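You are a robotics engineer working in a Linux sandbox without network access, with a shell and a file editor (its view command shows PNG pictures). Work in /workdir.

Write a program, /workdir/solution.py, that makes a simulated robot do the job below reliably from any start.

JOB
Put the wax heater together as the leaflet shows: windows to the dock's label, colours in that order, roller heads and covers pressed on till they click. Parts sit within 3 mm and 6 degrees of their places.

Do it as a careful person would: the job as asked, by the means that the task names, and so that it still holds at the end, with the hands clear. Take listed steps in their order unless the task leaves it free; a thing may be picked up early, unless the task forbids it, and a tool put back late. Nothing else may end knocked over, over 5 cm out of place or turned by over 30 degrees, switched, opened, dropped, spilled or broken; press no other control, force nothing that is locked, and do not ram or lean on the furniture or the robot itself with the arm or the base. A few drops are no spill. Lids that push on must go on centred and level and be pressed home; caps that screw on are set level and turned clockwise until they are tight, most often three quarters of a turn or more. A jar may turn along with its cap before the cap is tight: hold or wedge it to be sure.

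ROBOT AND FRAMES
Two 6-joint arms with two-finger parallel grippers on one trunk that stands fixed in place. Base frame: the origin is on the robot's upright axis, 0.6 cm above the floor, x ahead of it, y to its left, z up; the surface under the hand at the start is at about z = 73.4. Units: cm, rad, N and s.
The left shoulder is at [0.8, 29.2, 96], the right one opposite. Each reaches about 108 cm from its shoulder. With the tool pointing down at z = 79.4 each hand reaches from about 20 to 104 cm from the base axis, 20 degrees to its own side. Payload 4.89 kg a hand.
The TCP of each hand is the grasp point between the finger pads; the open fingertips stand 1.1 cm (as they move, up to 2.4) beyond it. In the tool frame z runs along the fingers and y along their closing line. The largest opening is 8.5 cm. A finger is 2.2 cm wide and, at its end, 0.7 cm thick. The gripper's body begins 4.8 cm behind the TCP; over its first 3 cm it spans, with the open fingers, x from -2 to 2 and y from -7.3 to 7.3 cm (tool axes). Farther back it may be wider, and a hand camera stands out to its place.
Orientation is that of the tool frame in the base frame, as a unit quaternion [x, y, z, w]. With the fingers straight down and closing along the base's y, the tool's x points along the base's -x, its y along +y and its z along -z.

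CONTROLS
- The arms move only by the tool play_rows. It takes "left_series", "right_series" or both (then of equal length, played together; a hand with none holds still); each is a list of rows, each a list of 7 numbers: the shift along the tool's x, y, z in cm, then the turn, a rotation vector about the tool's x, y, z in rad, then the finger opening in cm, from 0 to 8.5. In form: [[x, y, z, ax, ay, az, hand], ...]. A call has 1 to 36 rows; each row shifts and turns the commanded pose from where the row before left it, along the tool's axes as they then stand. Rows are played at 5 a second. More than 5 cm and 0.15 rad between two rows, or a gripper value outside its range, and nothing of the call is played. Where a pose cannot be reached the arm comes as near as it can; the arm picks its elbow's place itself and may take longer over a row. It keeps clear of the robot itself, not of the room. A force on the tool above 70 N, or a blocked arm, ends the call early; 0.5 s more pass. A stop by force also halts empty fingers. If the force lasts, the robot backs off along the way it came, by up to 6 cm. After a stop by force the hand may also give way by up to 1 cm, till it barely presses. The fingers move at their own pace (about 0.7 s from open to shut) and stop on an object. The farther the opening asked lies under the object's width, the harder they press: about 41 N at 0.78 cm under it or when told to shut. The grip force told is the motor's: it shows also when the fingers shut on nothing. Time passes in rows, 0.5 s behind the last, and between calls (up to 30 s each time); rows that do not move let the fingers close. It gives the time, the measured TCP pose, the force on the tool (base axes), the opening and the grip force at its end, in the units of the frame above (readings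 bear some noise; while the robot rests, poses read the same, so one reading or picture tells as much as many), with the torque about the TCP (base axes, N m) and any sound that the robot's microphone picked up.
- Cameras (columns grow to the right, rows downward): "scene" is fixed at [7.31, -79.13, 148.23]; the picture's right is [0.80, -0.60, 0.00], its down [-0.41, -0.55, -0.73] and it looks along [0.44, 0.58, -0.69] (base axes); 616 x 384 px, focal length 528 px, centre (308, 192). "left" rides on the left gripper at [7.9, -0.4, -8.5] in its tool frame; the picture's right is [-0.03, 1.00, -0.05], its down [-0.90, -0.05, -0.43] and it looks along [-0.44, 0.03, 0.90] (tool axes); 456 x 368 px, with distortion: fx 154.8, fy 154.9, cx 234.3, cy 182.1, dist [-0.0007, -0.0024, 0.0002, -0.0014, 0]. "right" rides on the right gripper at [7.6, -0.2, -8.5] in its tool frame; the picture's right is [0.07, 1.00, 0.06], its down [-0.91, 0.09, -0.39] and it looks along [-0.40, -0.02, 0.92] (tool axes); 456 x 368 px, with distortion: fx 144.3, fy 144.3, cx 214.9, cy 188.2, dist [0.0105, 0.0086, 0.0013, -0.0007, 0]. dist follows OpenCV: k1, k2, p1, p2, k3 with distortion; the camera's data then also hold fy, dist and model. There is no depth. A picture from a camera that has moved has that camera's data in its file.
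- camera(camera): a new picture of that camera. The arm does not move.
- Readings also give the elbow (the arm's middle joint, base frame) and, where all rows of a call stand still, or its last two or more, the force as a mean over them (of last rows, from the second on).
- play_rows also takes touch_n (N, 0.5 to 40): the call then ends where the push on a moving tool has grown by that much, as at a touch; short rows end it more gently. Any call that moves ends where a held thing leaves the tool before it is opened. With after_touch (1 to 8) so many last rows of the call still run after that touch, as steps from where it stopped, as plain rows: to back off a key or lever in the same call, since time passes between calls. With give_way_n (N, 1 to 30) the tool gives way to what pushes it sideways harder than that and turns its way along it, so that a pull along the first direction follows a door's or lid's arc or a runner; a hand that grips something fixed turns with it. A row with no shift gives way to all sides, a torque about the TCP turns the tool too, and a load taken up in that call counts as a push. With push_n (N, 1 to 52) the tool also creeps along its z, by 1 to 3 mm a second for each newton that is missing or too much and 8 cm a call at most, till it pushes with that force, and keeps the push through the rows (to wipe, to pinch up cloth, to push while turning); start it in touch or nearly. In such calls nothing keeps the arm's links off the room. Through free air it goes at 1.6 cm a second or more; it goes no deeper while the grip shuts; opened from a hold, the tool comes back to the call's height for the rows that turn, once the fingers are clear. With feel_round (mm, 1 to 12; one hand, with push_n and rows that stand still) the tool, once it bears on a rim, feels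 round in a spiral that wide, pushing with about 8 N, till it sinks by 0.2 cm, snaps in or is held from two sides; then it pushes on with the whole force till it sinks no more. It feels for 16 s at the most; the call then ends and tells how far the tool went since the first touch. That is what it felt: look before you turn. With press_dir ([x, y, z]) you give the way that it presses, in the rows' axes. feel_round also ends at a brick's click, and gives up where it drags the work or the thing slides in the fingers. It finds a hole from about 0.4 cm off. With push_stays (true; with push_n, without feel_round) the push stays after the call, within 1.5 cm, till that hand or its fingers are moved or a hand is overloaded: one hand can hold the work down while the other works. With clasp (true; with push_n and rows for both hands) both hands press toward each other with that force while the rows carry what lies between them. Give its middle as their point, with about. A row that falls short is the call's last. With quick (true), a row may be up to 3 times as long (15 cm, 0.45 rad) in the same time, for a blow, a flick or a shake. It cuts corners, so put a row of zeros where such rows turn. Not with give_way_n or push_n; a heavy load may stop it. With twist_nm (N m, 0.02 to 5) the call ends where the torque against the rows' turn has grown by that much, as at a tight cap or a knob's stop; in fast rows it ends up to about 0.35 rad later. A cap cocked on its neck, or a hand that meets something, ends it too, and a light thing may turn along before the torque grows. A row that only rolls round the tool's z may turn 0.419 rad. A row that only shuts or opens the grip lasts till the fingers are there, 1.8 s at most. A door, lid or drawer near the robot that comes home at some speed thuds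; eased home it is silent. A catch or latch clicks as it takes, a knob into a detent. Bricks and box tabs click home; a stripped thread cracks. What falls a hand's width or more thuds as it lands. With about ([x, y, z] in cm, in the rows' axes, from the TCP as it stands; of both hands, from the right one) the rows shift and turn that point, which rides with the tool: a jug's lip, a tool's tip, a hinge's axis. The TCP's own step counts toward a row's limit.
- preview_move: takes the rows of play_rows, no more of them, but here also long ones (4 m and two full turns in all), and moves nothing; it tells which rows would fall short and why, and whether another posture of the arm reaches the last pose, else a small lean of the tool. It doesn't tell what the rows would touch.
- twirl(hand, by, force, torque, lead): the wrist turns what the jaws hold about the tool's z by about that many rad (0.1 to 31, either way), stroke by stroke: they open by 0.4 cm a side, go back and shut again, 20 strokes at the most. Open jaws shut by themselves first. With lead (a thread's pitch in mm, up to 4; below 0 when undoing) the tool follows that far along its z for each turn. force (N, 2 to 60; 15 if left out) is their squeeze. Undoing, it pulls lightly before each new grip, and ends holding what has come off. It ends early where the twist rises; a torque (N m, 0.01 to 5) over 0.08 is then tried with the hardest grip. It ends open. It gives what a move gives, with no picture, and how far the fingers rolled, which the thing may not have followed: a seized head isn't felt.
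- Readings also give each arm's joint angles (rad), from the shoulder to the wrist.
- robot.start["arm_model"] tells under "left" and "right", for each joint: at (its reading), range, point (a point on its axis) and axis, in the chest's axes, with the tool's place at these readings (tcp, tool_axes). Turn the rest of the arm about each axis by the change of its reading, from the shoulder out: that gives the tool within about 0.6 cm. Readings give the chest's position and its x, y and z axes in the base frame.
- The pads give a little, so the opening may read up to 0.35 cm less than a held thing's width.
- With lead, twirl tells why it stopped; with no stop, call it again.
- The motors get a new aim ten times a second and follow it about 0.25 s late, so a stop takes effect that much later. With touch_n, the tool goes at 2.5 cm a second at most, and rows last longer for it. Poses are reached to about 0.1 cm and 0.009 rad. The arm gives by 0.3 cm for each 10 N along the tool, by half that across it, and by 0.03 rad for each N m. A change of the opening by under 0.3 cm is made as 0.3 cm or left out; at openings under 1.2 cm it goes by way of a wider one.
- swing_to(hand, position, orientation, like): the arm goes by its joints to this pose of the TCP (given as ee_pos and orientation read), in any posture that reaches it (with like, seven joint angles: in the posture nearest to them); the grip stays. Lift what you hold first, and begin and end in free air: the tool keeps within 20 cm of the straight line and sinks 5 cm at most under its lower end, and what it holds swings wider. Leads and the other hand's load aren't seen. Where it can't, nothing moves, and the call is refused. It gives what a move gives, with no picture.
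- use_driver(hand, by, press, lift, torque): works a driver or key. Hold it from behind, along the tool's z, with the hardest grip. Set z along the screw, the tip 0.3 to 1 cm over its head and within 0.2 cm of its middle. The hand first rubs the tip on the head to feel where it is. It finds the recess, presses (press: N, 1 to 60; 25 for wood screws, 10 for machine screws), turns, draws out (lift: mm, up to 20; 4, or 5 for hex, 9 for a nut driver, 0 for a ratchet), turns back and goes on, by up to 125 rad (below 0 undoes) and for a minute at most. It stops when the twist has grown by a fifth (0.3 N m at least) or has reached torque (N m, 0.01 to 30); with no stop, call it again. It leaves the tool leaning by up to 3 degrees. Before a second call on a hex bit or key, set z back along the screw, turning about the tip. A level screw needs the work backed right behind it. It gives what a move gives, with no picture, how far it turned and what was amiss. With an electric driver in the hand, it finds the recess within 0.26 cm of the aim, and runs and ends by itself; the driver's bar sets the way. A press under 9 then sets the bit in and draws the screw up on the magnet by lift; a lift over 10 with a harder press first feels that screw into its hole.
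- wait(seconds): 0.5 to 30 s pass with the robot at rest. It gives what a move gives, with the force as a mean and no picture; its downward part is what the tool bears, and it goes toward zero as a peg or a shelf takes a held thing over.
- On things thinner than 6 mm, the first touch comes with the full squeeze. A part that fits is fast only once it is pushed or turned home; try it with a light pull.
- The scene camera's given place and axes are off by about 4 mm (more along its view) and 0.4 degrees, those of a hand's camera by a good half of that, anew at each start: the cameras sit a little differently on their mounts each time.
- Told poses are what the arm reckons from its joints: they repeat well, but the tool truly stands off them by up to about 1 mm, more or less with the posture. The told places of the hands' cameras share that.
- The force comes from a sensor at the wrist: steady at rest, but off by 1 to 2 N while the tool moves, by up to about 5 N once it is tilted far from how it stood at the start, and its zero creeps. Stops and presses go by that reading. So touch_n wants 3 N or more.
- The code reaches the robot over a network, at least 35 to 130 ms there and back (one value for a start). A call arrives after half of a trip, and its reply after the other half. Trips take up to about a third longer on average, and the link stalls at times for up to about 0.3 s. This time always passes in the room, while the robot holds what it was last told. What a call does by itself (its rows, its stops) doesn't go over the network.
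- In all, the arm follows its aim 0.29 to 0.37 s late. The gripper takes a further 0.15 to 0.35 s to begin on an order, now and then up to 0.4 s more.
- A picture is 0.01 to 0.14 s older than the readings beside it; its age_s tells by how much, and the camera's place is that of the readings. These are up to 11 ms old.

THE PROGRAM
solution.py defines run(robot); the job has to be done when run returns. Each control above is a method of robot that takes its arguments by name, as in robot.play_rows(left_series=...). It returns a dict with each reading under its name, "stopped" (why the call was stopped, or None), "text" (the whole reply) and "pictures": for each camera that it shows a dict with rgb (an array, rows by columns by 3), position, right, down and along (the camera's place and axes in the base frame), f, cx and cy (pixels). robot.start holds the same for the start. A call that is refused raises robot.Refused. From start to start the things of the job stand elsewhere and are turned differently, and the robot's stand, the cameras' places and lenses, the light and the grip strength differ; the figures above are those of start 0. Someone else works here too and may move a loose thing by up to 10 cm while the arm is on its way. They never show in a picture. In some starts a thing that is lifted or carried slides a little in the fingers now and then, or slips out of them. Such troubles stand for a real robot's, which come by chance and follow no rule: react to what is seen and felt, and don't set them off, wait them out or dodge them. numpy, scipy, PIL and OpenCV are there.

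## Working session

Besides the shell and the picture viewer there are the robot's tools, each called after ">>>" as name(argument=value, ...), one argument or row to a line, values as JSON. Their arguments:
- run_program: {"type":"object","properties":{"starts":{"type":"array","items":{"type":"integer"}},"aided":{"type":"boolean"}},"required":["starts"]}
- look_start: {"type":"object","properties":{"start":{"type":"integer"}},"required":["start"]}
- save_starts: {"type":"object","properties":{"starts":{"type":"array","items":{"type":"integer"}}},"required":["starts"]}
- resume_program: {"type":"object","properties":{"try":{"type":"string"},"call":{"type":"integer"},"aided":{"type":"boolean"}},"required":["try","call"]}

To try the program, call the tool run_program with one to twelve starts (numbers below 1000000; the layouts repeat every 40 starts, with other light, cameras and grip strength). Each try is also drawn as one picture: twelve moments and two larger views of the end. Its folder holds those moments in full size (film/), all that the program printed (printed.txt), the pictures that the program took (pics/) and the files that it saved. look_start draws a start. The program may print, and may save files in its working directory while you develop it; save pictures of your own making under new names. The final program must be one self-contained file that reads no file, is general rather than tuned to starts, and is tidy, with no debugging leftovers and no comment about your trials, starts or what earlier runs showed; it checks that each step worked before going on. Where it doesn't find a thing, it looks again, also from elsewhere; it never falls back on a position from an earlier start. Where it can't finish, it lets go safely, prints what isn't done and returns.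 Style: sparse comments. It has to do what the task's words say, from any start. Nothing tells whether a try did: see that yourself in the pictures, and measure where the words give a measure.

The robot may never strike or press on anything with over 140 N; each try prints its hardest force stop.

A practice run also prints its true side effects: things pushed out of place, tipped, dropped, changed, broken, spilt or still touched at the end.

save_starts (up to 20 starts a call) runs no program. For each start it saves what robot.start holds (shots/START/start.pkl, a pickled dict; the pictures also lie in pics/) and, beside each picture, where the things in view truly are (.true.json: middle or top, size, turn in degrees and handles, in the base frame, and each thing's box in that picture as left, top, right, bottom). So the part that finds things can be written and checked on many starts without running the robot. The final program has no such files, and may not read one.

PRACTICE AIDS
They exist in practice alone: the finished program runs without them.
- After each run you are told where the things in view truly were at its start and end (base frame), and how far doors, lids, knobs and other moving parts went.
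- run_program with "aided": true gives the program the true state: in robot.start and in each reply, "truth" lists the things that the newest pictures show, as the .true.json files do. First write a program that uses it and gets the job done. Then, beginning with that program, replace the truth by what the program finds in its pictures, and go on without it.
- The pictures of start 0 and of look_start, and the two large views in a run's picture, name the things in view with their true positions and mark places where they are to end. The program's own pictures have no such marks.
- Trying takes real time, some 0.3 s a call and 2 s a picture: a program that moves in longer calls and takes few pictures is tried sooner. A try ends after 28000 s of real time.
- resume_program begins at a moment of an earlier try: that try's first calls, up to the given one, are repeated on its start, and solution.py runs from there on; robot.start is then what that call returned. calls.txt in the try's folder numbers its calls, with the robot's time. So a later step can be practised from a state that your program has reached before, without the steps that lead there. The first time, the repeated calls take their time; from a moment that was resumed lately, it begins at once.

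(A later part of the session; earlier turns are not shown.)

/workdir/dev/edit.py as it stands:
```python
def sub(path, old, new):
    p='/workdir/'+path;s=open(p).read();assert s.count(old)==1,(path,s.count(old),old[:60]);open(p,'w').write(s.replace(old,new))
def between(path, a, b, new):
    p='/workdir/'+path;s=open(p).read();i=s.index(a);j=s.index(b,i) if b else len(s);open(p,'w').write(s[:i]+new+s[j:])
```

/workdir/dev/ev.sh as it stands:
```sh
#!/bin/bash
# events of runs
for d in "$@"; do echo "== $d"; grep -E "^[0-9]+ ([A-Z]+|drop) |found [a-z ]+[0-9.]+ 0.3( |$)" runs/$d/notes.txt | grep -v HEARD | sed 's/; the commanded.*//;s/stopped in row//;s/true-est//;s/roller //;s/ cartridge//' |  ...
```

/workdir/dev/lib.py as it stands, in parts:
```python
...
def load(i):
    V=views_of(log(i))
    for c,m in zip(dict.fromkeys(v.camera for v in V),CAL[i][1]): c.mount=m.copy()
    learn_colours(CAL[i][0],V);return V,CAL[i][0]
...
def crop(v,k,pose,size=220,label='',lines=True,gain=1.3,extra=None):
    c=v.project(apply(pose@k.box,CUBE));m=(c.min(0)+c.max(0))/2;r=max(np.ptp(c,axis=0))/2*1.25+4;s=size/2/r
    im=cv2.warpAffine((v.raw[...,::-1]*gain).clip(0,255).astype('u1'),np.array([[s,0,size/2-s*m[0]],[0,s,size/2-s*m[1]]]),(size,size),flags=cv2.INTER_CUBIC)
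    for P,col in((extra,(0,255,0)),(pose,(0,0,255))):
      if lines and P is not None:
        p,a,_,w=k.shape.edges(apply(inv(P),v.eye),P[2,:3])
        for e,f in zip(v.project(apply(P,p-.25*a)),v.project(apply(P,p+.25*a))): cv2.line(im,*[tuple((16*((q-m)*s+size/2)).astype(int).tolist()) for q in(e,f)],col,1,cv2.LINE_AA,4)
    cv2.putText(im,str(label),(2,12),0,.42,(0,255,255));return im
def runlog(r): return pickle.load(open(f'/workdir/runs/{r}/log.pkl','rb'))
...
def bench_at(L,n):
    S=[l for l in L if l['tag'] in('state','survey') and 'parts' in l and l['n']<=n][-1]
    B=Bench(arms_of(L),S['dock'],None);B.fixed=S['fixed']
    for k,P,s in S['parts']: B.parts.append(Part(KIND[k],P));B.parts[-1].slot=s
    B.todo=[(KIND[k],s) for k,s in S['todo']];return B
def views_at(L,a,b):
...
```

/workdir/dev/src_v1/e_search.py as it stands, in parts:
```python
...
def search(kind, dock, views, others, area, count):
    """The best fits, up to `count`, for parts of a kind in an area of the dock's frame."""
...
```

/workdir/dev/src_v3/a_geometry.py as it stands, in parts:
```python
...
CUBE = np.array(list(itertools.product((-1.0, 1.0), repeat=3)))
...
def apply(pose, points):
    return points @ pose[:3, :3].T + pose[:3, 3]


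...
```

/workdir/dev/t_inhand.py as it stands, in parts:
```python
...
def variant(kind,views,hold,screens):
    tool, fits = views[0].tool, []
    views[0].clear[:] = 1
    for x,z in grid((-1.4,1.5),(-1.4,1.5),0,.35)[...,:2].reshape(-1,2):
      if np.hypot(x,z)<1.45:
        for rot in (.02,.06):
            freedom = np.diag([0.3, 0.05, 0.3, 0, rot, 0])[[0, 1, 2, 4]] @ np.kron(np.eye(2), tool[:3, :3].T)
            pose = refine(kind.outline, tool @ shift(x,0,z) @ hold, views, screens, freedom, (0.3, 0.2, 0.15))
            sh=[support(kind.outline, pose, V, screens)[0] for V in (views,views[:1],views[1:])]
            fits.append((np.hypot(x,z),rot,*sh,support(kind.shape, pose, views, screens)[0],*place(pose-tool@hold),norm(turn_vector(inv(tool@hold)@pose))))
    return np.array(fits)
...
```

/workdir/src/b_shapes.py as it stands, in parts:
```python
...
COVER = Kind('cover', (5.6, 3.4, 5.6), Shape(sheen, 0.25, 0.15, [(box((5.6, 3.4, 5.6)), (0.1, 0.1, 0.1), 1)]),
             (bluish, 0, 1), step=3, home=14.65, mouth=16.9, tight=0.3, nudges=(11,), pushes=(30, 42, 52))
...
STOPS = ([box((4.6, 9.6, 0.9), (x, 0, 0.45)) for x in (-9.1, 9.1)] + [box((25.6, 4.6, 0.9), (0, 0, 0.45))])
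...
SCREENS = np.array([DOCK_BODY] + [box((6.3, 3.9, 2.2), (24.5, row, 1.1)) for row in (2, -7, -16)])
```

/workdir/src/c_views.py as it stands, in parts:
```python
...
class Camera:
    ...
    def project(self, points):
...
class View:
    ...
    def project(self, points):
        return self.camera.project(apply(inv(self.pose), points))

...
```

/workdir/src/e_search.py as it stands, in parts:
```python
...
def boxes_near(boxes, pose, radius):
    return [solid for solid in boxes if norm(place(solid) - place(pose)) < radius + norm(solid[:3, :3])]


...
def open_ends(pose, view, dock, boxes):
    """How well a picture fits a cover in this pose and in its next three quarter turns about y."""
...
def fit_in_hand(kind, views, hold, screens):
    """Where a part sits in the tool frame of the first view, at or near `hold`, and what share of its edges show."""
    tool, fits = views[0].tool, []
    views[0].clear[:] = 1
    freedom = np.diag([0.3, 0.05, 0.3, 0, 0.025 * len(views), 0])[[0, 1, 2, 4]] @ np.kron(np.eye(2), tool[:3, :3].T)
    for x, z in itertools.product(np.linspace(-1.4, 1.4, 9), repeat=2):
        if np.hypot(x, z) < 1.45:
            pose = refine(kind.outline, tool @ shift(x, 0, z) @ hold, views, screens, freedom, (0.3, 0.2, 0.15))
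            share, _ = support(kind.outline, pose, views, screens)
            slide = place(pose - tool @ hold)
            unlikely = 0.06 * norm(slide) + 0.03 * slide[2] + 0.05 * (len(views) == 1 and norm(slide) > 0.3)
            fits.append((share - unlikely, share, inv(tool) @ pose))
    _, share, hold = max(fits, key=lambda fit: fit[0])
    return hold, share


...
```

>>> run_program(
  starts=[28,29,31,32,33,34,35,36,37,38],
  aided=true,
)

```text
start 28: the program ran to its end; ended at 1019 s after 444 calls; force stops 0; side effects: none; picture: runs/020_start28/film.png
truly, at the start (base frame, cm): cartridge heater middle [46.4, 20.7, 80.1], turned 64.0 degrees; yellow wax cartridge middle [60.7, -36.6, 79.2], turned -38.0 degrees; cartridge heater middle [53.8, 13.1, 80.1], turned -67.0 degrees; pink wax cartridge middle [51.6, -16.9, 80.4], turned 112.0 degrees; cartridge heater middle [53.8, 20.8, 80.1], turned 107.0 degrees; green wax cartridge middle [61.9, -27.9, 80.4], turned -87.0 degrees; roller head middle [41.7, -22.0, 75.9], turned -62.0 degrees; dust cover middle [69.6, -27.5, 76.5], turned 77.0 degrees; roller head middle [65.1, 12.4, 75.9], turned 19.0 degrees; dust cover middle [40.2, -2.2, 76.5], turned 41.0 degrees; roller head middle [65.1, 23.9, 75.9], turned -154.0 degrees; dust cover middle [70.1, -16.7, 76.5], turned 67.0 degrees; heater dock middle [58.2, -3.6, 76.6], turned -86.0 degrees; wax heater leaflet middle [87.9, -10.7, 86.8], turned -89.0 degrees; black job board middle [53.7, -4.0, 75.3], turned -86.0 degrees
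truly, at the end (base frame, cm): cartridge heater middle [58.8, -11.2, 81.3], turned -86.0 degrees; yellow wax cartridge middle [57.7, 4.1, 84.0], turned -86.0 degrees; cartridge heater middle [58.2, -3.6, 81.3], turned -86.0 degrees; pink wax cartridge middle [58.3, -3.6, 84.0], turned 94.0 degrees; cartridge heater middle [57.7, 4.0, 81.3], turned -86.0 degrees; green wax cartridge middle [58.8, -11.1, 84.0], turned 94.0 degrees; roller head middle [57.7, 4.1, 90.2], turned 94.0 degrees; dust cover middle [57.7, 4.0, 89.4], turned 94.0 degrees; roller head middle [58.8, -11.1, 90.2], turned -86.0 degrees; dust cover middle [58.8, -11.2, 89.4], turned 94.0 degrees; roller head middle [58.2, -3.6, 90.2], turned 94.0 degrees; dust cover middle [58.2, -3.6, 89.4], turned 94.0 degrees
clock 1019.3 real 1110 cpu 59 300 TROUBLE the roller head has been moved

start 29: the program ran to its end; ended at 970 s after 406 calls; force stops 0; side effects: none; picture: runs/020_start29/film.png
truly, at the start (base frame, cm): cartridge heater middle [71.6, 21.1, 81.1], turned 147.0 degrees; yellow wax cartridge middle [53.0, -31.3, 80.2], turned 16.0 degrees; cartridge heater middle [72.1, 2.0, 81.1], turned 80.0 degrees; pink wax cartridge middle [53.5, -23.3, 81.4], turned 57.0 degrees; cartridge heater middle [63.4, 26.8, 81.1], turned 91.0 degrees; green wax cartridge middle [63.0, -26.4, 81.4], turned -135.0 degrees; roller head middle [44.8, 21.0, 77.0], turned -24.0 degrees; dust cover middle [45.0, -0.3, 77.5], turned 79.0 degrees; roller head middle [48.8, 9.6, 77.0], turned 85.0 degrees; dust cover middle [57.7, -15.6, 77.5], turned 137.0 degrees; roller head middle [73.7, 14.4, 77.0], turned -110.0 degrees; dust cover middle [45.1, -11.0, 77.5], turned -109.0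 degrees; wax heater leaflet middle [89.1, -8.8, 87.9], turned -107.0 degrees; heater dock middle [61.4, 0.9, 77.6], turned -103.0 degrees; black job board middle [57.0, 1.9, 76.3], turned -103.0 degrees
truly, at the end (base frame, cm): cartridge heater middle [63.1, 8.3, 82.3], turned -103.0 degrees; yellow wax cartridge middle [63.2, 8.3, 85.0], turned 77.0 degrees; cartridge heater middle [61.3, 0.9, 82.3], turned -103.0 degrees; pink wax cartridge middle [61.4, 0.9, 85.0], turned 77.0 degrees; cartridge heater middle [59.6, -6.5, 82.3], turned -103.0 degrees; green wax cartridge middle [59.7, -6.5, 85.0], turned -103.0 degrees; roller head middle [61.3, 0.9, 91.3], turned 77.0 degrees; dust cover middle [61.3, 0.9, 90.4], turned 77.0 degrees; roller head middle [63.2, 8.3, 91.3], turned 77.0 degrees; dust cover middle [59.6, -6.5, 90.4], turned 77.0 degrees; roller head middle [59.6, -6.5, 91.3], turned 77.0 degrees; dust cover middle [63.1, 8.3, 90.4], turned 76.0 degrees; pump head middle [54.3, -77.4, 81.4], turned -103.0 degrees
clock 969.6 real 1079 cpu 53

start 31: the program ran to its end; ended at 910 s after 403 calls; force stops 0; side effects: none; picture: runs/020_start31/film.png
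truly, at the start (base frame, cm): cartridge heater middle [37.4, 31.9, 80.1], turned -56.0 degrees; yellow wax cartridge middle [54.8, -30.1, 79.3], turned -32.0 degrees; cartridge heater middle [41.1, 25.5, 80.1], turned -66.0 degrees; pink wax cartridge middle [58.4, -20.0, 80.5], turned 96.0 degrees; cartridge heater middle [52.1, 32.5, 80.1], turned 160.0 degrees; green wax cartridge middle [36.2, -29.6, 79.3], turned -35.0 degrees; roller head middle [60.5, 9.2, 76.0], turned -53.0 degrees; dust cover middle [44.1, -29.2, 76.1], turned 179.0 degrees; roller head middle [35.9, 1.5, 76.0], turned 179.0 degrees; dust cover middle [64.4, -20.2, 76.5], turned -105.0 degrees; roller head middle [60.3, 16.4, 76.0], turned -179.0 degrees; dust cover middle [37.4, -13.0, 76.5], turned 48.0 degrees; heater dock middle [53.8, 4.2, 76.6], turned -84.0 degrees; wax heater leaflet middle [83.3, -3.9, 86.9], turned -86.0 degrees; black job board middle [49.3, 3.7, 75.3], turned -84.0 degrees; towel middle [75.7, 42.8, 76.1], its own corners [[85.3, 47.2, 75.9], [82.5, 36.9, 73.9], [82.7, 38.1, 74.5], [68.4, 54.6, 74.8]], 23% lying open
truly, at the end (base frame, cm): cartridge heater middle [53.8, 4.2, 81.3], turned -84.0 degrees; pink wax cartridge middle [53.8, 4.2, 84.1], turned 96.0 degrees; cartridge heater middle [54.7, -3.4, 81.3], turned -84.0 degrees; green wax cartridge middle [54.7, -3.3, 84.1], turned -84.0 degrees; roller head middle [54.7, -3.3, 90.3], turned 96.0 degrees; dust cover middle [53.0, 11.8, 89.5], turned 96.0 degrees; dust cover middle [54.7, -3.4, 89.5], turned 96.0 degrees; roller head middle [53.8, 4.2, 90.3], turned 96.0 degrees; dust cover middle [53.8, 4.2, 89.5], turned 96.0 degrees
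clock 909.6 real 1055 cpu 51

start 32: the program ran to its end; ended at 1473 s after 676 calls; force stops 0; side effects: none; picture: runs/020_start32/film.png
truly, at the start (base frame, cm): cartridge heater middle [57.9, 25.2, 80.0], turned -8.0 degrees; yellow wax cartridge middle [87.2, -20.2, 80.3], turned 99.0 degrees; cartridge heater middle [87.8, 23.8, 80.0], turned 33.0 degrees; pink wax cartridge middle [73.8, -26.7, 80.3], turned 155.0 degrees; cartridge heater middle [83.1, 30.8, 80.0], turned -143.0 degrees; green wax cartridge middle [74.6, -36.0, 74.6], turned 24.0 degrees; roller head middle [74.2, -6.9, 75.8], turned -164.0 degrees; dust cover middle [93.2, -3.7, 76.4], turned -40.0 degrees; roller head middle [66.1, 3.4, 75.8], turned 140.0 degrees; dust cover middle [72.9, -15.5, 76.4], turned -153.0 degrees; roller head middle [75.2, 20.0, 75.8], turned -2.0 degrees; dust cover middle [85.9, -12.3, 76.4], turned -172.0 degrees; heater dock middle [81.6, 3.7, 76.5], turned -81.0 degrees; black job board middle [77.1, 3.0, 75.2], turned -82.0 degrees; towel middle [101.9, 43.2, 75.9], its own corners [[111.4, 48.0, 75.7], [109.0, 37.6, 73.8], [109.1, 38.8, 74.3], [94.2, 54.7, 74.6]], 23% lying open
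truly, at the end (base frame, cm): cartridge heater middle [81.5, 3.7, 81.2], turned -82.0 degrees; yellow wax cartridge middle [80.3, 11.2, 83.9], turned 98.0 degrees; cartridge heater middle [82.7, -3.8, 81.2], turned -82.0 degrees; pink wax cartridge middle [81.5, 3.8, 83.9], turned 98.0 degrees; cartridge heater middle [80.4, 11.2, 81.2], turned -82.0 degrees; green wax cartridge middle [82.7, -3.8, 83.9], turned 98.0 degrees; roller head middle [81.5, 3.8, 90.1], turned 99.0 degrees; dust cover middle [80.4, 11.2, 89.3], turned -82.0 degrees; roller head middle [80.3, 11.2, 90.1], turned 99.0 degrees; dust cover middle [81.5, 3.7, 89.3], turned 99.0 degrees; roller head middle [82.7, -3.8, 90.1], turned 98.0 degrees; dust cover middle [82.7, -3.8, 89.3], turned 99.0 degrees
clock 1473.4 real 1601 cpu 75 539 TROUBLE the cover is not home 621 TROUBLE the cover has been moved

start 33: the program ran to its end; ended at 1184 s after 499 calls; force stops 0; side effects: none; picture: runs/020_start33/film.png
truly, at the start (base frame, cm): cartridge heater middle [44.1, 18.7, 79.7], turned -118.0 degrees; yellow wax cartridge middle [83.7, -34.9, 80.0], turned -25.0 degrees; cartridge heater middle [50.8, -14.3, 80.9], turned 140.0 degrees; pink wax cartridge middle [82.8, -25.2, 81.2], turned 121.0 degrees; cartridge heater middle [58.5, 18.8, 80.9], turned -27.0 degrees; green wax cartridge middle [76.6, -43.6, 75.6], turned 54.0 degrees; roller head middle [61.5, 25.5, 76.8], turned -69.0 degrees; dust cover middle [51.6, -4.8, 77.3], turned -124.0 degrees; roller head middle [38.9, 9.4, 76.8], turned -84.0 degrees; dust cover middle [79.3, -19.1, 77.3], turned -153.0 degrees; roller head middle [83.2, -8.8, 76.8], turned 123.0 degrees; dust cover middle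 [75.3, 1.2, 77.3], turned -53.0 degrees; black job board middle [64.7, -7.4, 76.1], turned -59.0 degrees; heater dock middle [68.6, -5.1, 77.4], turned -59.0 degrees; towel middle [72.4, 39.1, 76.9], its own corners [[79.4, 47.2, 76.6], [81.1, 36.6, 74.7], [80.8, 37.8, 75.3], [60.9, 46.8, 75.5]], 23% lying open
truly, at the end (base frame, cm): cartridge heater middle [64.7, 1.3, 82.1], turned -59.0 degrees; yellow wax cartridge middle [64.7, 1.3, 84.8], turned -59.0 degrees; cartridge heater middle [72.5, -11.7, 82.1], turned -59.0 degrees; pink wax cartridge middle [68.7, -5.1, 84.8], turned 121.0 degrees; cartridge heater middle [68.7, -5.1, 82.1], turned -59.0 degrees; green wax cartridge middle [72.5, -11.7, 84.8], turned 122.0 degrees; roller head middle [64.7, 1.3, 91.1], turned -59.0 degrees; dust cover middle [68.7, -5.1, 90.2], turned 121.0 degrees; roller head middle [68.7, -5.2, 91.1], turned 121.0 degrees; dust cover middle [72.5, -11.7, 90.2], turned 120.0 degrees; roller head middle [72.5, -11.7, 91.1], turned 122.0 degrees; dust cover middle [64.7, 1.3, 90.2], turned 120.0 degrees
clock 1184.1 real 1284 cpu 110 57 TROUBLE the cover has been moved

start 34: the program ran to its end; ended at 829 s after 366 calls; force stops 0; side effects: none; picture: runs/020_start34/film.png
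truly, at the start (base frame, cm): cartridge heater middle [52.5, 26.8, 80.7], turned 107.0 degrees; yellow wax cartridge middle [52.5, -23.2, 81.0], turned 82.0 degrees; cartridge heater middle [50.8, 11.0, 80.7], turned -52.0 degrees; pink wax cartridge middle [61.4, -24.5, 81.0], turned 82.0 degrees; cartridge heater middle [60.6, 34.5, 79.5], turned 13.0 degrees; green wax cartridge middle [63.7, -33.0, 79.8], turned -86.0 degrees; roller head middle [74.1, 24.4, 76.6], turned 56.0 degrees; dust cover middle [45.0, 3.4, 77.1], turned -97.0 degrees; roller head middle [74.5, 5.7, 76.6], turned 119.0 degrees; dust cover middle [68.2, -19.2, 77.1], turned -96.0 degrees; roller head middle [74.9, 16.2, 76.6], turned 61.0 degrees; dust cover middle [52.9, -14.5, 77.1], turned 11.0 degrees; heater dock middle [62.7, 0.1, 77.2], turned -98.0 degrees; black job board middle [58.3, 0.7, 75.9], turned -98.0 degrees; towel middle [93.3, 32.3, 76.7], its own corners [[103.8, 34.2, 76.5], [98.6, 24.9, 74.5], [99.0, 26.0, 75.1], [89.2, 45.5, 75.3]], 23% lying open; wax heater leaflet middle [89.2, -8.5, 87.5], turned -104.0 degrees
truly, at the end (base frame, cm): cartridge heater middle [61.8, -7.5, 81.9], turned -98.0 degrees; yellow wax cartridge middle [63.8, 7.6, 84.6], turned 82.0 degrees; cartridge heater middle [62.7, 0.1, 81.9], turned -98.0 degrees; pink wax cartridge middle [62.7, 0.2, 84.6], turned 82.0 degrees; cartridge heater middle [63.8, 7.7, 81.9], turned -98.0 degrees; green wax cartridge middle [61.7, -7.4, 84.6], turned -98.0 degrees; roller head middle [63.8, 7.6, 90.9], turned 83.0 degrees; dust cover middle [62.7, 0.1, 90.0], turned 82.0 degrees; roller head middle [62.7, 0.2, 90.9], turned 82.0 degrees; dust cover middle [61.8, -7.5, 90.0], turned 82.0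 degrees; roller head middle [61.7, -7.4, 90.9], turned 82.0 degrees; dust cover middle [63.8, 7.7, 90.0], turned 82.0 degrees; pump head middle [63.0, -78.5, 81.0], turned -98.0 degrees
clock 828.8 real 947 cpu 46

start 35: the program ran to its end; ended at 1064 s after 471 calls; force stops 0; side effects: none; picture: runs/020_start35/film.png
truly, at the start (base frame, cm): cartridge heater middle [53.2, 14.7, 80.0], turned -95.0 degrees; yellow wax cartridge middle [75.6, -45.4, 74.6], turned -170.0 degrees; cartridge heater middle [62.9, 21.7, 80.0], turned -27.0 degrees; pink wax cartridge middle [88.9, -15.3, 80.3], turned 80.0 degrees; cartridge heater middle [72.5, 30.3, 78.8], turned -102.0 degrees; green wax cartridge middle [85.7, -26.4, 80.3], turned 105.0 degrees; roller head middle [85.0, 6.0, 75.8], turned 98.0 degrees; dust cover middle [88.1, -35.8, 75.7], turned 142.0 degrees; roller head middle [64.1, -12.5, 75.8], turned 95.0 degrees; dust cover middle [64.6, 9.4, 76.4], turned -44.0 degrees; roller head middle [81.4, 22.9, 75.8], turned -13.0 degrees; dust cover middle [81.5, -19.9, 76.4], turned -86.0 degrees; black job board middle [73.4, -4.3, 75.2], turned -76.0 degrees; heater dock middle [77.7, -3.2, 76.5], turned -76.0 degrees
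truly, at the end (base frame, cm): cartridge heater middle [77.8, -3.2, 81.2], turned -76.0 degrees; yellow wax cartridge middle [75.8, 4.3, 83.9], turned 104.0 degrees; cartridge heater middle [75.8, 4.2, 81.2], turned -76.0 degrees; pink wax cartridge middle [77.8, -3.2, 83.9], turned 104.0 degrees; cartridge heater middle [79.7, -10.6, 81.2], turned -76.0 degrees; green wax cartridge middle [79.7, -10.5, 83.9], turned 104.0 degrees; roller head middle [75.8, 4.3, 90.1], turned 104.0 degrees; dust cover middle [77.8, -3.2, 89.3], turned 104.0 degrees; roller head middle [77.8, -3.2, 90.1], turned 104.0 degrees; dust cover middle [75.8, 4.2, 89.3], turned 105.0 degrees; roller head middle [79.7, -10.5, 90.2], turned 104.0 degrees; dust cover middle [79.7, -10.6, 89.3], turned 105.0 degrees
clock 1064.5 real 1186 cpu 73 223 TROUBLE the roller head has been moved

start 36: the program ran to its end; ended at 1013 s after 446 calls; force stops 0; side effects: none; picture: runs/020_start36/film.png
truly, at the start (base frame, cm): cartridge heater middle [64.8, 21.9, 80.1], turned -63.0 degrees; yellow wax cartridge middle [55.7, -7.7, 80.4], turned 67.0 degrees; cartridge heater middle [80.8, 24.0, 80.1], turned -2.0 degrees; pink wax cartridge middle [60.7, -28.4, 74.7], turned 132.0 degrees; cartridge heater middle [76.7, 32.0, 80.1], turned 89.0 degrees; green wax cartridge middle [60.0, -13.1, 80.4], turned 77.0 degrees; roller head middle [54.0, 13.0, 75.9], turned -107.0 degrees; dust cover middle [56.0, 4.8, 76.5], turned -87.0 degrees; roller head middle [53.5, 21.3, 75.9], turned 178.0 degrees; dust cover middle [75.7, -9.6, 76.5], turned 43.0 degrees; roller head middle [70.3, 42.1, 75.1], turned 3.0 degrees; dust cover middle [82.7, 10.4, 76.5], turned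 -147.0 degrees; heater dock middle [72.0, 9.4, 76.6], turned -102.0 degrees; black job board middle [67.6, 10.3, 75.3], turned -102.0 degrees
truly, at the end (base frame, cm): cartridge heater middle [72.0, 9.4, 81.3], turned -102.0 degrees; yellow wax cartridge middle [73.6, 16.8, 84.0], turned 79.0 degrees; cartridge heater middle [73.6, 16.8, 81.3], turned -102.0 degrees; pink wax cartridge middle [72.0, 9.4, 84.0], turned 78.0 degrees; cartridge heater middle [70.4, 2.0, 81.3], turned -103.0 degrees; green wax cartridge middle [70.4, 2.0, 84.0], turned 77.0 degrees; roller head middle [70.4, 2.0, 90.2], turned 78.0 degrees; dust cover middle [73.6, 16.8, 89.4], turned 78.0 degrees; roller head middle [72.0, 9.4, 90.2], turned 78.0 degrees; dust cover middle [72.0, 9.4, 89.4], turned 78.0 degrees; roller head middle [73.6, 16.8, 90.3], turned 78.0 degrees; dust cover middle [70.4, 2.0, 89.4], turned 79.0 degrees; pump head middle [66.3, -69.0, 80.4], turned -102.0 degrees
clock 1013.3 real 1098 cpu 58 182 TROUBLE the pink cartridge has been moved

start 37: the program ran to its end; ended at 1160 s after 541 calls; force stops 0; side effects: none; picture: runs/020_start37/film.png
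truly, at the start (base frame, cm): cartridge heater middle [74.1, 26.2, 80.1], turned -80.0 degrees; yellow wax cartridge middle [65.2, -35.4, 79.2], turned 68.0 degrees; cartridge heater middle [89.1, 5.5, 80.1], turned -122.0 degrees; pink wax cartridge middle [74.7, -29.0, 80.4], turned 76.0 degrees; cartridge heater middle [84.2, 23.8, 80.1], turned 55.0 degrees; green wax cartridge middle [83.9, -23.4, 80.4], turned 83.0 degrees; roller head middle [81.7, 11.9, 76.0], turned 177.0 degrees; dust cover middle [66.6, -15.8, 76.5], turned 180.0 degrees; roller head middle [64.7, -2.6, 76.0], turned -21.0 degrees; dust cover middle [66.2, 6.0, 76.5], turned 23.0 degrees; roller head middle [57.7, -12.0, 76.0], turned 3.0 degrees; dust cover middle [84.8, -11.3, 76.5], turned -129.0 degrees; heater dock middle [78.6, -4.8, 76.6], turned -104.0 degrees; black job board middle [74.3, -3.7, 75.3], turned -104.0 degrees; wax heater leaflet middle [104.9, -13.2, 86.9], turned -116.0 degrees
truly, at the end (base frame, cm): cartridge heater middle [78.7, -4.8, 81.3], turned -104.0 degrees; yellow wax cartridge middle [80.5, 2.6, 84.0], turned 76.0 degrees; cartridge heater middle [76.9, -12.1, 81.3], turned -104.0 degrees; pink wax cartridge middle [78.8, -4.7, 84.0], turned 76.0 degrees; cartridge heater middle [80.5, 2.6, 81.3], turned -104.0 degrees; green wax cartridge middle [76.9, -12.1, 84.0], turned 76.0 degrees; roller head middle [78.8, -4.7, 90.3], turned 76.0 degrees; dust cover middle [78.7, -4.8, 89.4], turned 76.0 degrees; roller head middle [80.5, 2.6, 90.3], turned 76.0 degrees; dust cover middle [80.5, 2.6, 89.4], turned 76.0 degrees; roller head middle [76.9, -12.1, 90.3], turned 76.0 degrees; dust cover middle [76.9, -12.1, 89.4], turned 76.0 degrees
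clock 1159.5 real 1230 cpu 86 82 TROUBLE stopped in row 7 (right hand): the held 123 TROUBLE stopped in row 5 (left hand): the held 282 TROUBLE stopped in row 11 (right hand): the he

start 38: the program ran to its end; ended at 936 s after 396 calls; force stops 0; side effects: none; picture: runs/020_start38/film.png
truly, at the start (base frame, cm): cartridge heater middle [47.9, 27.3, 79.6], turned 37.0 degrees; yellow wax cartridge middle [41.3, -23.8, 79.9], turned 80.0 degrees; cartridge heater middle [66.7, 22.9, 79.6], turned 109.0 degrees; pink wax cartridge middle [48.4, -33.7, 78.7], turned -92.0 degrees; cartridge heater middle [59.2, 24.8, 79.6], turned 94.0 degrees; green wax cartridge middle [42.5, -17.5, 79.9], turned 35.0 degrees; roller head middle [40.3, 10.1, 75.4], turned -18.0 degrees; dust cover middle [32.7, -0.2, 76.0], turned 25.0 degrees; roller head middle [64.5, 5.3, 75.4], turned -136.0 degrees; dust cover middle [34.9, -31.1, 75.5], turned 38.0 degrees; roller head middle [49.2, 16.2, 75.4], turned 43.0 degrees; dust cover middle [59.6, -13.4, 76.0], turned 139.0 degrees; towel middle [84.2, 30.2, 75.6], its own corners [[94.7, 31.7, 75.3], [89.2, 22.6, 73.4], [89.7, 23.7, 74.0], [80.6, 43.5, 74.2]], 23% lying open; wax heater leaflet middle [79.5, -5.1, 86.4], turned -96.0 degrees; heater dock middle [52.4, -0.9, 76.1], turned -100.0 degrees; black job board middle [48.0, -0.1, 74.8], turned -100.0 degrees
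truly, at the end (base frame, cm): cartridge heater middle [52.5, -0.9, 80.8], turned -100.0 degrees; yellow wax cartridge middle [53.8, 6.6, 83.5], turned 80.0 degrees; cartridge heater middle [53.7, 6.7, 80.8], turned -100.0 degrees; pink wax cartridge middle [52.5, -0.9, 83.5], turned -100.0 degrees; cartridge heater middle [51.1, -8.3, 80.8], turned -100.0 degrees; green wax cartridge middle [51.0, -8.4, 83.5], turned 80.0 degrees; roller head middle [52.5, -0.9, 89.7], turned -100.0 degrees; dust cover middle [52.5, -0.9, 88.9], turned 80.0 degrees; roller head middle [53.7, 6.6, 89.8], turned 80.0 degrees; dust cover middle [51.1, -8.3, 88.9], turned 80.0 degrees; roller head middle [51.0, -8.4, 89.8], turned 80.0 degrees; dust cover middle [53.7, 6.7, 88.9], turned 80.0 degrees; pump head middle [49.8, -79.4, 79.9], turned -100.0 degrees
clock 936.0 real 1071 cpu 54
```

```bash
cd /workdir && cat > dev/clicks.py <<'E'
import sys,glob,pickle,re
for f in sorted(glob.glob('/workdir/runs/'+sys.argv[1]+'/log.pkl')):
    L=pickle.load(open(f,'rb'));print(f.split('/')[-2][4:],[l['n'] for l in L if l['tag']=='rows' and re.search('heard.*(snap|click)',l['state']['text'])])
E
python3 dev/clicks.py '020_*'; dev/ev.sh $(cd runs; ls -d 020_*) | grep -v MOVE | cut -c1-100;  awk '$1>=518 && $1<=580' runs/020_start32/notes.txt | cut -c1-125
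```

```text
start28 [221, 267, 368, 391, 414, 437]
start29 [233, 261, 308, 331, 355, 398]
start31 [243, 274, 324, 347, 371, 395]
start32 [284, 311, 357, 382, 604, 669]
start33 [325, 352, 398, 422, 446, 492]
start34 [216, 242, 287, 311, 335, 359]
start35 [276, 327, 373, 396, 421, 463]
start36 [274, 302, 346, 370, 396, 439]
start37 [396, 423, 448, 477, 506, 534]
start38 [218, 248, 293, 319, 342, 389]
== 020_start28
300 TROUBLE the head has been moved
327 found head 0.68 0.3 0.94 |  [-0.02 -0.02 -0.1 ] yaw -0.2 tilt 117/116
== 020_start29
228 SLID head |  [0.12 0.21 0.13] yaw -0.3 tilt 2/3
== 020_start31
270 SLID head |  [-0.08  0.08 -0.08] yaw 0.5 tilt 1/8
317 SLID head |  [ 0.13  0.09 -0.05] yaw -0.1 tilt 0/9
== 020_start32
406 PECK cover 5.02
414 SLID cover |  [-0.08  0.01  0.28] yaw -29.3 tilt 90/1
417 PECK cover 4.84
423 PECK cover 4.82
430 PECK cover 4.83
436 PECK cover 4.83
443 PECK cover 4.81
450 SLID cover |  [ 0.06 -0.05  0.07] yaw 73.6 tilt 90/0
453 PECK cover 5.04
459 PECK cover 5.05
465 PECK cover 5.04
471 PECK cover 5.05
477 PECK cover 5.06
484 PECK cover 5.02
490 PECK cover 5.06
498 SLID cover |  [-0.1  -0.03  0.37] yaw 82.8 tilt 90/0
501 PECK cover 4.68
508 PECK cover 4.68
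513 PECK cover 4.64
515 CAUGHT cover
531 PRESSED cover -0.72 False
539 TROUBLE the cover is not home
566 found cover 0.51 0.3 0.76 |  [0.04 0.01 0.06] yaw -0.3 tilt 90/90
621 TROUBLE the cover has been moved
== 020_start33
47 found green 0.47 0.3 0.55 |  [ 0.08 -0.05 -0.1 ] yaw 0.4 tilt 90/92
47 found cover 0.39 0.3 0.62 |  [-0.04 -0.09  0.14] yaw -89.9 tilt 90/90
57 TROUBLE the cover has been moved
85 found green 0.46 0.3 0.5 |  [ 0.23 -0.22 -0.69] yaw -0.9 tilt 90/92
111 found green 0.46 0.3 0.54 |  [ 0.13 -0.06 -0.16] yaw 0.3 tilt 90/92
== 020_start34
== 020_start35
47 found yellow 0.55 0.3 0.78 |  [-0.13 -0.27 -0.64] yaw -0.1 tilt 90/88
47 found green 0.37 0.3 0.59 |  [-0.1   0.1   0.07] yaw -3.8 tilt 0/0
223 TROUBLE the head has been moved
== 020_start36
182 TROUBLE the pink has been moved
== 020_start37
49 found cover 0.43 0.3 0.61 |  [-0.15 -0.12 -0.05] yaw -0.4 tilt 90/90
82 TROUBLE  7 (right hand): the held thing left the tool
110 found cover 0.6 0.3 0.78 |  [-0.1   0.03 -0.05] yaw 89.7 tilt 90/90
123 TROUBLE  5 (left hand): the held thing left the tool
282 TROUBLE  11 (right hand): the held thing left the tool
343 TROUBLE the head has been moved
530 SLID cover |  [-0.06  0.1  -0.04] yaw -0.1 tilt 3/1
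== 020_start38
385 SLID cover |  [-0.    0.08  0.48] yaw 0.7 tilt 0/1
519   press [-0.35 -0.23 -0.92] [-1.0, -0.8, 3.0] False 
523 released cover | true-est [ 1.25 -7.66  0.01] yaw 0.5 tilt 0/0
531 PRESSED cover -0.72 False
539 TROUBLE the cover is not home
566 survey 2 12
566 found cover 0.47 | true-est [-0.04 -0.01  0.06] yaw 89.9 tilt 90/90
566 found cover 0.51 0.3 0.76 | true-est [0.04 0.01 0.06] yaw -0.3 tilt 90/90
566 state 2
574 inspect cover 4 0.54 5.53 | true-est [-0.06  0.02  0.06] yaw 0.1 tilt 90/90
574 MOVE cover 0.25
578 hover cover 0.37 left x 0 0 6.2 | true-est [-0.06  0.02  0.06] yaw 0.1 tilt 90/90
```

```bash
cd /workdir && awk '$1>=385 && $1<=406' runs/020_start32/notes.txt | cut -c1-125; echo; for a in "29 222 236" "31 264 278" "31 311 328" "38 378 392"; do set -- $a; awk -v a=$2 -v b=$3 '$1>=a && $1<=b' runs/020_start$1/notes.txt | cut -c1-125; done; grep -h "inspect cover" runs/0{18,19,20}*/notes.txt | awk '{print $6}' | sort -n | head -30 | tr '\n' ' '
```

```text
386 released cover | true-est [ 0.03 -0.07  0.01] yaw -0.5 tilt 0/0
386 state 2
395 inspect cover 4 0.59 2.53 | true-est [0.04 0.04 0.06] yaw -89.6 tilt 90/90
398 hover cover 0.51 left x 30 60 4.8 | true-est [0.04 0.04 0.06] yaw -89.6 tilt 90/90
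403 carried cover 5.61 0.65 0.8 | true-est [-0.06 -0.03  0.09] yaw -52.3 tilt 90/0
404   over [-0.01 -0.02  7.02] [1.1, -0.3, -1.1] False 
405   mouth [ 0.   -0.03  5.05] [0.8, 0.1, 0.1] False stopped in row 17
406   light [ 0.01 -0.01  5.02] [0.8, 0.0, 10.5] False 
406 PECK cover 5.02

224 carried roller head 4.67 0.7 0.9 | true-est [-0.12  0.12 -0.  ] yaw -0.3 tilt 2/0
228 across roller head 2 14 0.66 1.2 | true-est [0.12 0.21 0.13] yaw -0.3 tilt 2/3
228 SLID roller head | true-est [0.12 0.21 0.13] yaw -0.3 tilt 2/3
229   over [ 0.05 -0.02  2.84] [0.4, -0.7, -0.9] False 
230   mouth [ 0.02 -0.03  0.66] [1.2, -0.8, 0.4] False stopped in row 18
231   light [ 0.01 -0.1   0.46] [0.1, -2.6, 19.0] False 
232   light [ 0.02 -0.06  0.22] [-0.9, -2.1, 29.7] False 
233   press [ 0.01 -0.14 -0.21] [-0.7, -3.5, 42.9] True 
265 carried roller head 4.73 0.66 0.8 | true-est [0.02 0.02 0.12] yaw 0.5 tilt 1/1
270 across roller head 2 14 0.71 1.1 | true-est [-0.08  0.08 -0.08] yaw 0.5 tilt 1/8
270 SLID roller head | true-est [-0.08  0.08 -0.08] yaw 0.5 tilt 1/8
271   over [0.   0.03 2.78] [-0.1, 0.2, -2.3] False 
272   mouth [ 0.01 -0.1   0.84] [-1.1, 1.0, -1.0] False stopped in row 15
273   light [ 0.01 -0.04  0.47] [-3.3, 1.5, 18.5] False 
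274   light [ 0.03  0.07 -0.03] [-2.3, 2.4, 25.3] True 
278 released roller head | true-est [-0.03  0.03 -0.  ] yaw -0.2 tilt 1/0
278 state 4
312 carried roller head 4.67 0.81 0.7 | true-est [-0.02  0.1   0.02] yaw -0.1 tilt 0/0
317 across roller head 2 14 0.73 1.5 | true-est [ 0.13  0.09 -0.05] yaw -0.1 tilt 0/9
317 SLID roller head | true-est [ 0.13  0.09 -0.05] yaw -0.1 tilt 0/9
318   over [-0.03 -0.02  3.14] [1.4, 1.9, 1.5] False 
319   mouth [ 0.   -0.12  0.94] [1.0, 2.2, 2.1] False stopped in row 19
321   light [-0.03 -0.21  0.42] [-1.0, 0.8, 19.4] False 
322   light [-0.05 -0.3   0.16] [-2.8, -0.5, 31.7] False 
323   press [-0.04 -0.34  0.11] [-1.3, 0.1, 42.9] False 
324   press [ 0.   -0.21 -0.49] [-0.2, 1.8, 39.2] True 
328 released roller head | true-est [ 0.12  0.14 -0.  ] yaw -0.2 tilt 0/0
328 state 3
381 carried cover 5.59 0.66 2.2 | true-est [ 0.02 -0.04  0.  ] yaw 0.7 tilt 0/0
385 across cover 2 14 0.65 2.2 | true-est [-0.    0.08  0.48] yaw 0.7 tilt 0/1
385 SLID cover | true-est [-0.    0.08  0.48] yaw 0.7 tilt 0/1
386   over [-0.01 -0.01  6.48] [-0.4, -2.9, 0.4] False 
387   mouth [-0.   -0.04  4.56] [-0.4, -2.7, 0.6] False 
388   lower [-0.02 -0.06  0.01] [-0.4, -2.7, 0.6] False 
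389   press [-0.07 -0.11 -0.53] [-0.3, -1.8, 31.6] True 
0.2 1.02 1.17 1.42 1.93 2.2 2.29 2.41 2.43 2.47 2.53 2.88 2.93 3.08 3.44 3.53 3.6 3.68 3.77 3.86 3.93 4.04 4.05 4.09 4.15 4.18 4.34 4.36 4.41 4.48 
```

```bash
cd /workdir && sed -i 's/for rot in (.02,.06)/for rot in (.008,.02)/' dev/t_inhand.py && python3 dev/t_inhand.py '0[12][890]_start[0-9]*' 2>&1 | tail -1
```

```text
142
```

```bash
cd /workdir && cat > /tmp/h.py <<'E'
import pickle,numpy as np
from numpy.linalg import norm
np.set_printoptions(precision=2,suppress=True,linewidth=170)
R=[r for r in pickle.load(open('/tmp/inhand.pkl','rb')) if norm(r[3])<2 and not(r[0]=='20_start32' and r[2]=='cover')]
def ev(name,f):
    E=[]
    for r,n,k,e,old,F in R:
        b=F[f(F,k).argmax()];E.append((norm(e)>.25,norm(b[6:9]-e),np.degrees(b[9])))
    E=np.array(E);s=E[:,0]>0
    print(name,'slid',np.sort(E[s,1])[-4:],'still',np.median(E[~s,1]).round(2),np.sort(E[~s,1])[-6:],np.sort(E[~s,2])[-2:])
for rot in(.008,.02):
  for pen,dn,st in((.06,.03,0),(.06,0,0),(.04,0.02,.03)):
    for w in(0,.25): ev(f'{rot} {pen} {dn} {st} {w}',lambda F,k:F[:,2]+w*(k!='cover')*F[:,5]-pen*norm(F[:,6:9],axis=1)-dn*F[:,8]-st*(norm(F[:,6:9],axis=1)>.22)-(F[:,1]!=rot))
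for r,n,k,e,old,F in R:
    if (r,n) in(('20_start38',385),('20_start31',317)):
        d=norm(F[:,6:9]-e,axis=1);good=F[d<max(.17,d.min()+.01)];g=good[good[:,2].argmax()];bad=F[d>.25];b=bad[bad[:,2].argmax()]
        print(r,n,k[:6],e,'good',g,'bad',b)
E
python3 /tmp/h.py
```

```text
0.008 0.06 0.03 0 0 slid [0.14 0.16 0.24 0.29] still 0.09 [0.21 0.23 0.25 0.26 0.29 0.49] [1.99 2.05]
0.008 0.06 0.03 0 0.25 slid [0.14 0.16 0.24 0.29] still 0.09 [0.24 0.25 0.26 0.32 0.34 0.49] [1.95 2.05]
0.008 0.06 0 0 0 slid [0.14 0.16 0.24 0.29] still 0.09 [0.23 0.24 0.26 0.29 0.31 0.49] [2.05 2.07]
0.008 0.06 0 0 0.25 slid [0.14 0.16 0.24 0.29] still 0.09 [0.23 0.24 0.26 0.32 0.34 0.49] [1.99 2.05]
0.008 0.04 0.02 0.03 0 slid [0.14 0.16 0.24 0.29] still 0.09 [0.19 0.2  0.21 0.23 0.24 0.26] [2.05 2.07]
0.008 0.04 0.02 0.03 0.25 slid [0.14 0.16 0.24 0.29] still 0.09 [0.19 0.21 0.21 0.22 0.23 0.26] [1.99 2.05]
0.02 0.06 0.03 0 0 slid [0.11 0.12 0.14 0.24] still 0.09 [0.2  0.25 0.27 0.32 0.34 0.49] [3.81 4.26]
0.02 0.06 0.03 0 0.25 slid [0.11 0.12 0.14 0.24] still 0.09 [0.23 0.25 0.27 0.34 0.34 0.49] [3.81 4.26]
0.02 0.06 0 0 0 slid [0.12 0.14 0.24 0.65] still 0.09 [0.2  0.25 0.27 0.32 0.34 0.49] [3.81 4.26]
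0.02 0.06 0 0 0.25 slid [0.11 0.12 0.14 0.24] still 0.09 [0.23 0.25 0.27 0.34 0.34 0.49] [3.81 4.26]
0.02 0.04 0.02 0.03 0 slid [0.12 0.14 0.2  0.24] still 0.09 [0.19 0.19 0.19 0.2  0.25 0.27] [3.81 4.26]
0.02 0.04 0.02 0.03 0.25 slid [0.11 0.12 0.14 0.24] still 0.09 [0.19 0.19 0.2  0.22 0.25 0.27] [3.81 4.26]
20_start31 317 roller [-0.02  0.1   0.02] good [ 0.    0.02  0.68  0.7   0.57  0.52 -0.08  0.01  0.07  0.03] bad [ 0.78  0.01  0.65  0.8   0.39  0.4  -0.23  0.01  0.54  0.  ]
20_start38 385 cover [ 0.02 -0.04  0.  ] good [ 0.    0.02  0.61  0.53  0.63  0.12  0.01 -0.02 -0.02  0.01] bad [ 0.78  0.02  0.65  0.58  0.65  0.08  0.02 -0.02 -0.49  0.02]
```

```bash
cd /workdir && python3 - <<'E'
import sys;sys.path.insert(0,'dev')
from edit import *
sub('src/e_search.py',"0.025 * len(views)","0.015")
sub('src/e_search.py',"unlikely = 0.06 * norm(slide) + 0.03 * slide[2] + 0.05 * (len(views) == 1 and norm(slide) > 0.3)","unlikely = 0.04 * norm(slide) + 0.02 * slide[2] + 0.035 * (norm(slide) > 0.22)")
E
cat dev/covers.py | cut -c1-260; cat > /tmp/c.py <<'E'
import sys
sys.path.insert(0,'/workdir/dev')
from lib import *
L=runlog('020_start32');l=[l for l in L if l['tag']=='inspect' and l['n']==395][0];B=bench_at(L,395);V=views_at(L,387,395)
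print(inv(B.dock)@l['pose'])
for v in V: print(np.array(open_ends(l['pose'],v,B.dock,[*boxes_near([*B.dock@SCREENS,*l['others']],l['pose'],15),*B.dock@STOPS])))
ims=[]
for v in V:
    im=crop(v,COVER,l['pose'],280,lines=False,gain=1.8);ims.append(im)
ims2=[]
for v in V:
    k=COVER;c=v.project(apply(l['pose']@k.box,CUBE));m=(c.min(0)+c.max(0))/2;r=max(np.ptp(c,axis=0))/2*1.25+4;s=140/r
    im=crop(v,COVER,l['pose'],280,gain=1.8);q=((c[[0,2,6,4]]-m)*s+140).astype(np.int32);cv2.polylines(im,[q],True,(0,255,0));ims2.append(im)
cv2.imwrite('/tmp/m.png',np.vstack([np.hstack(ims),np.hstack(ims2)]))
E
python3 /tmp/c.py
```

```text
# collects close views of covers from all aided runs -> data/covers/*.pkl
import sys,os;sys.path.insert(0,'/workdir/dev')
from lib import *
os.makedirs('/workdir/data/insp',exist_ok=True)
def collect():
    for f in sorted(glob.glob('/workdir/runs/*/notes.txt')):
        r=f.split('/')[-2];o=f'/workdir/data/insp/{r}.pkl'
        if os.path.exists(o) or ' inspect ' not in open(f).read() or not os.path.exists(f.replace('notes.txt','log.pkl')): continue
        L=runlog(r);out=[];dock=[l for l in L if l['tag']=='dock'][0]['dock']
        for l in L:
            if l['tag']=='inspect':
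                V=views_at(L,l['n']-30,l['n'])[-l['a'][1]:]
                T=[t for v in V for t in v.truth if t['name']==NAMES[KIND[l['a'][0]]]]
                t=min(T,key=lambda t:norm(place(l['pose'])-t['centre'])) if T else None
                out.append(dict(run=r,n=l['n'],kind=l['a'][0],pose=l['pose'],before=l['before'],others=l['others'],dock=dock,truth=t,share=l['a'][2],margin=l['a'][3],
                                views=[(vars(v.camera),v.tool,v.raw,v.told,np.packbits(v.clear)) for v in V]))
        pickle.dump(out,open(o,'wb'))
def mk(d):
    V=[]
    for c,tool,raw,told,clear in d['views']:
        v=View.__new__(View);v.camera=Camera.__new__(Camera);vars(v.camera).update(c);v.tool,v.raw,v.told,v.maps=tool,raw,told,{};v.clear=np.unpackbits(clear)[:raw.shape[0]*raw.shape[1]].reshape(raw.shape[:2]);V.append(v)
    return V
def cases(kind=None):
    collect()
    return [d for f in sorted(glob.glob('/workdir/data/insp/*.pkl')) for d in pickle.load(open(f,'rb')) if kind in (None,d['kind'])]
def right_way(d):
    t=d['truth'];z=(spin(Z,t['yaw'])@spin(X,t['tilt']))[:3,2]
    return max((d['pose']@spin(Y,90*q) for q in range(4)),key=lambda P:P[:3,2]@z)
[[  0.    -0.    -1.     6.03]
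 [ -1.     0.    -0.   -10.08]
 [  0.     1.    -0.     1.7 ]
 [  0.     0.     0.     1.  ]]
[15.77 16.35 15.49 16.82]
[18.14 15.85 14.53 15.86]
[19.4  14.77 17.86 17.04]
[14.12 13.96 13.04 14.92]
```

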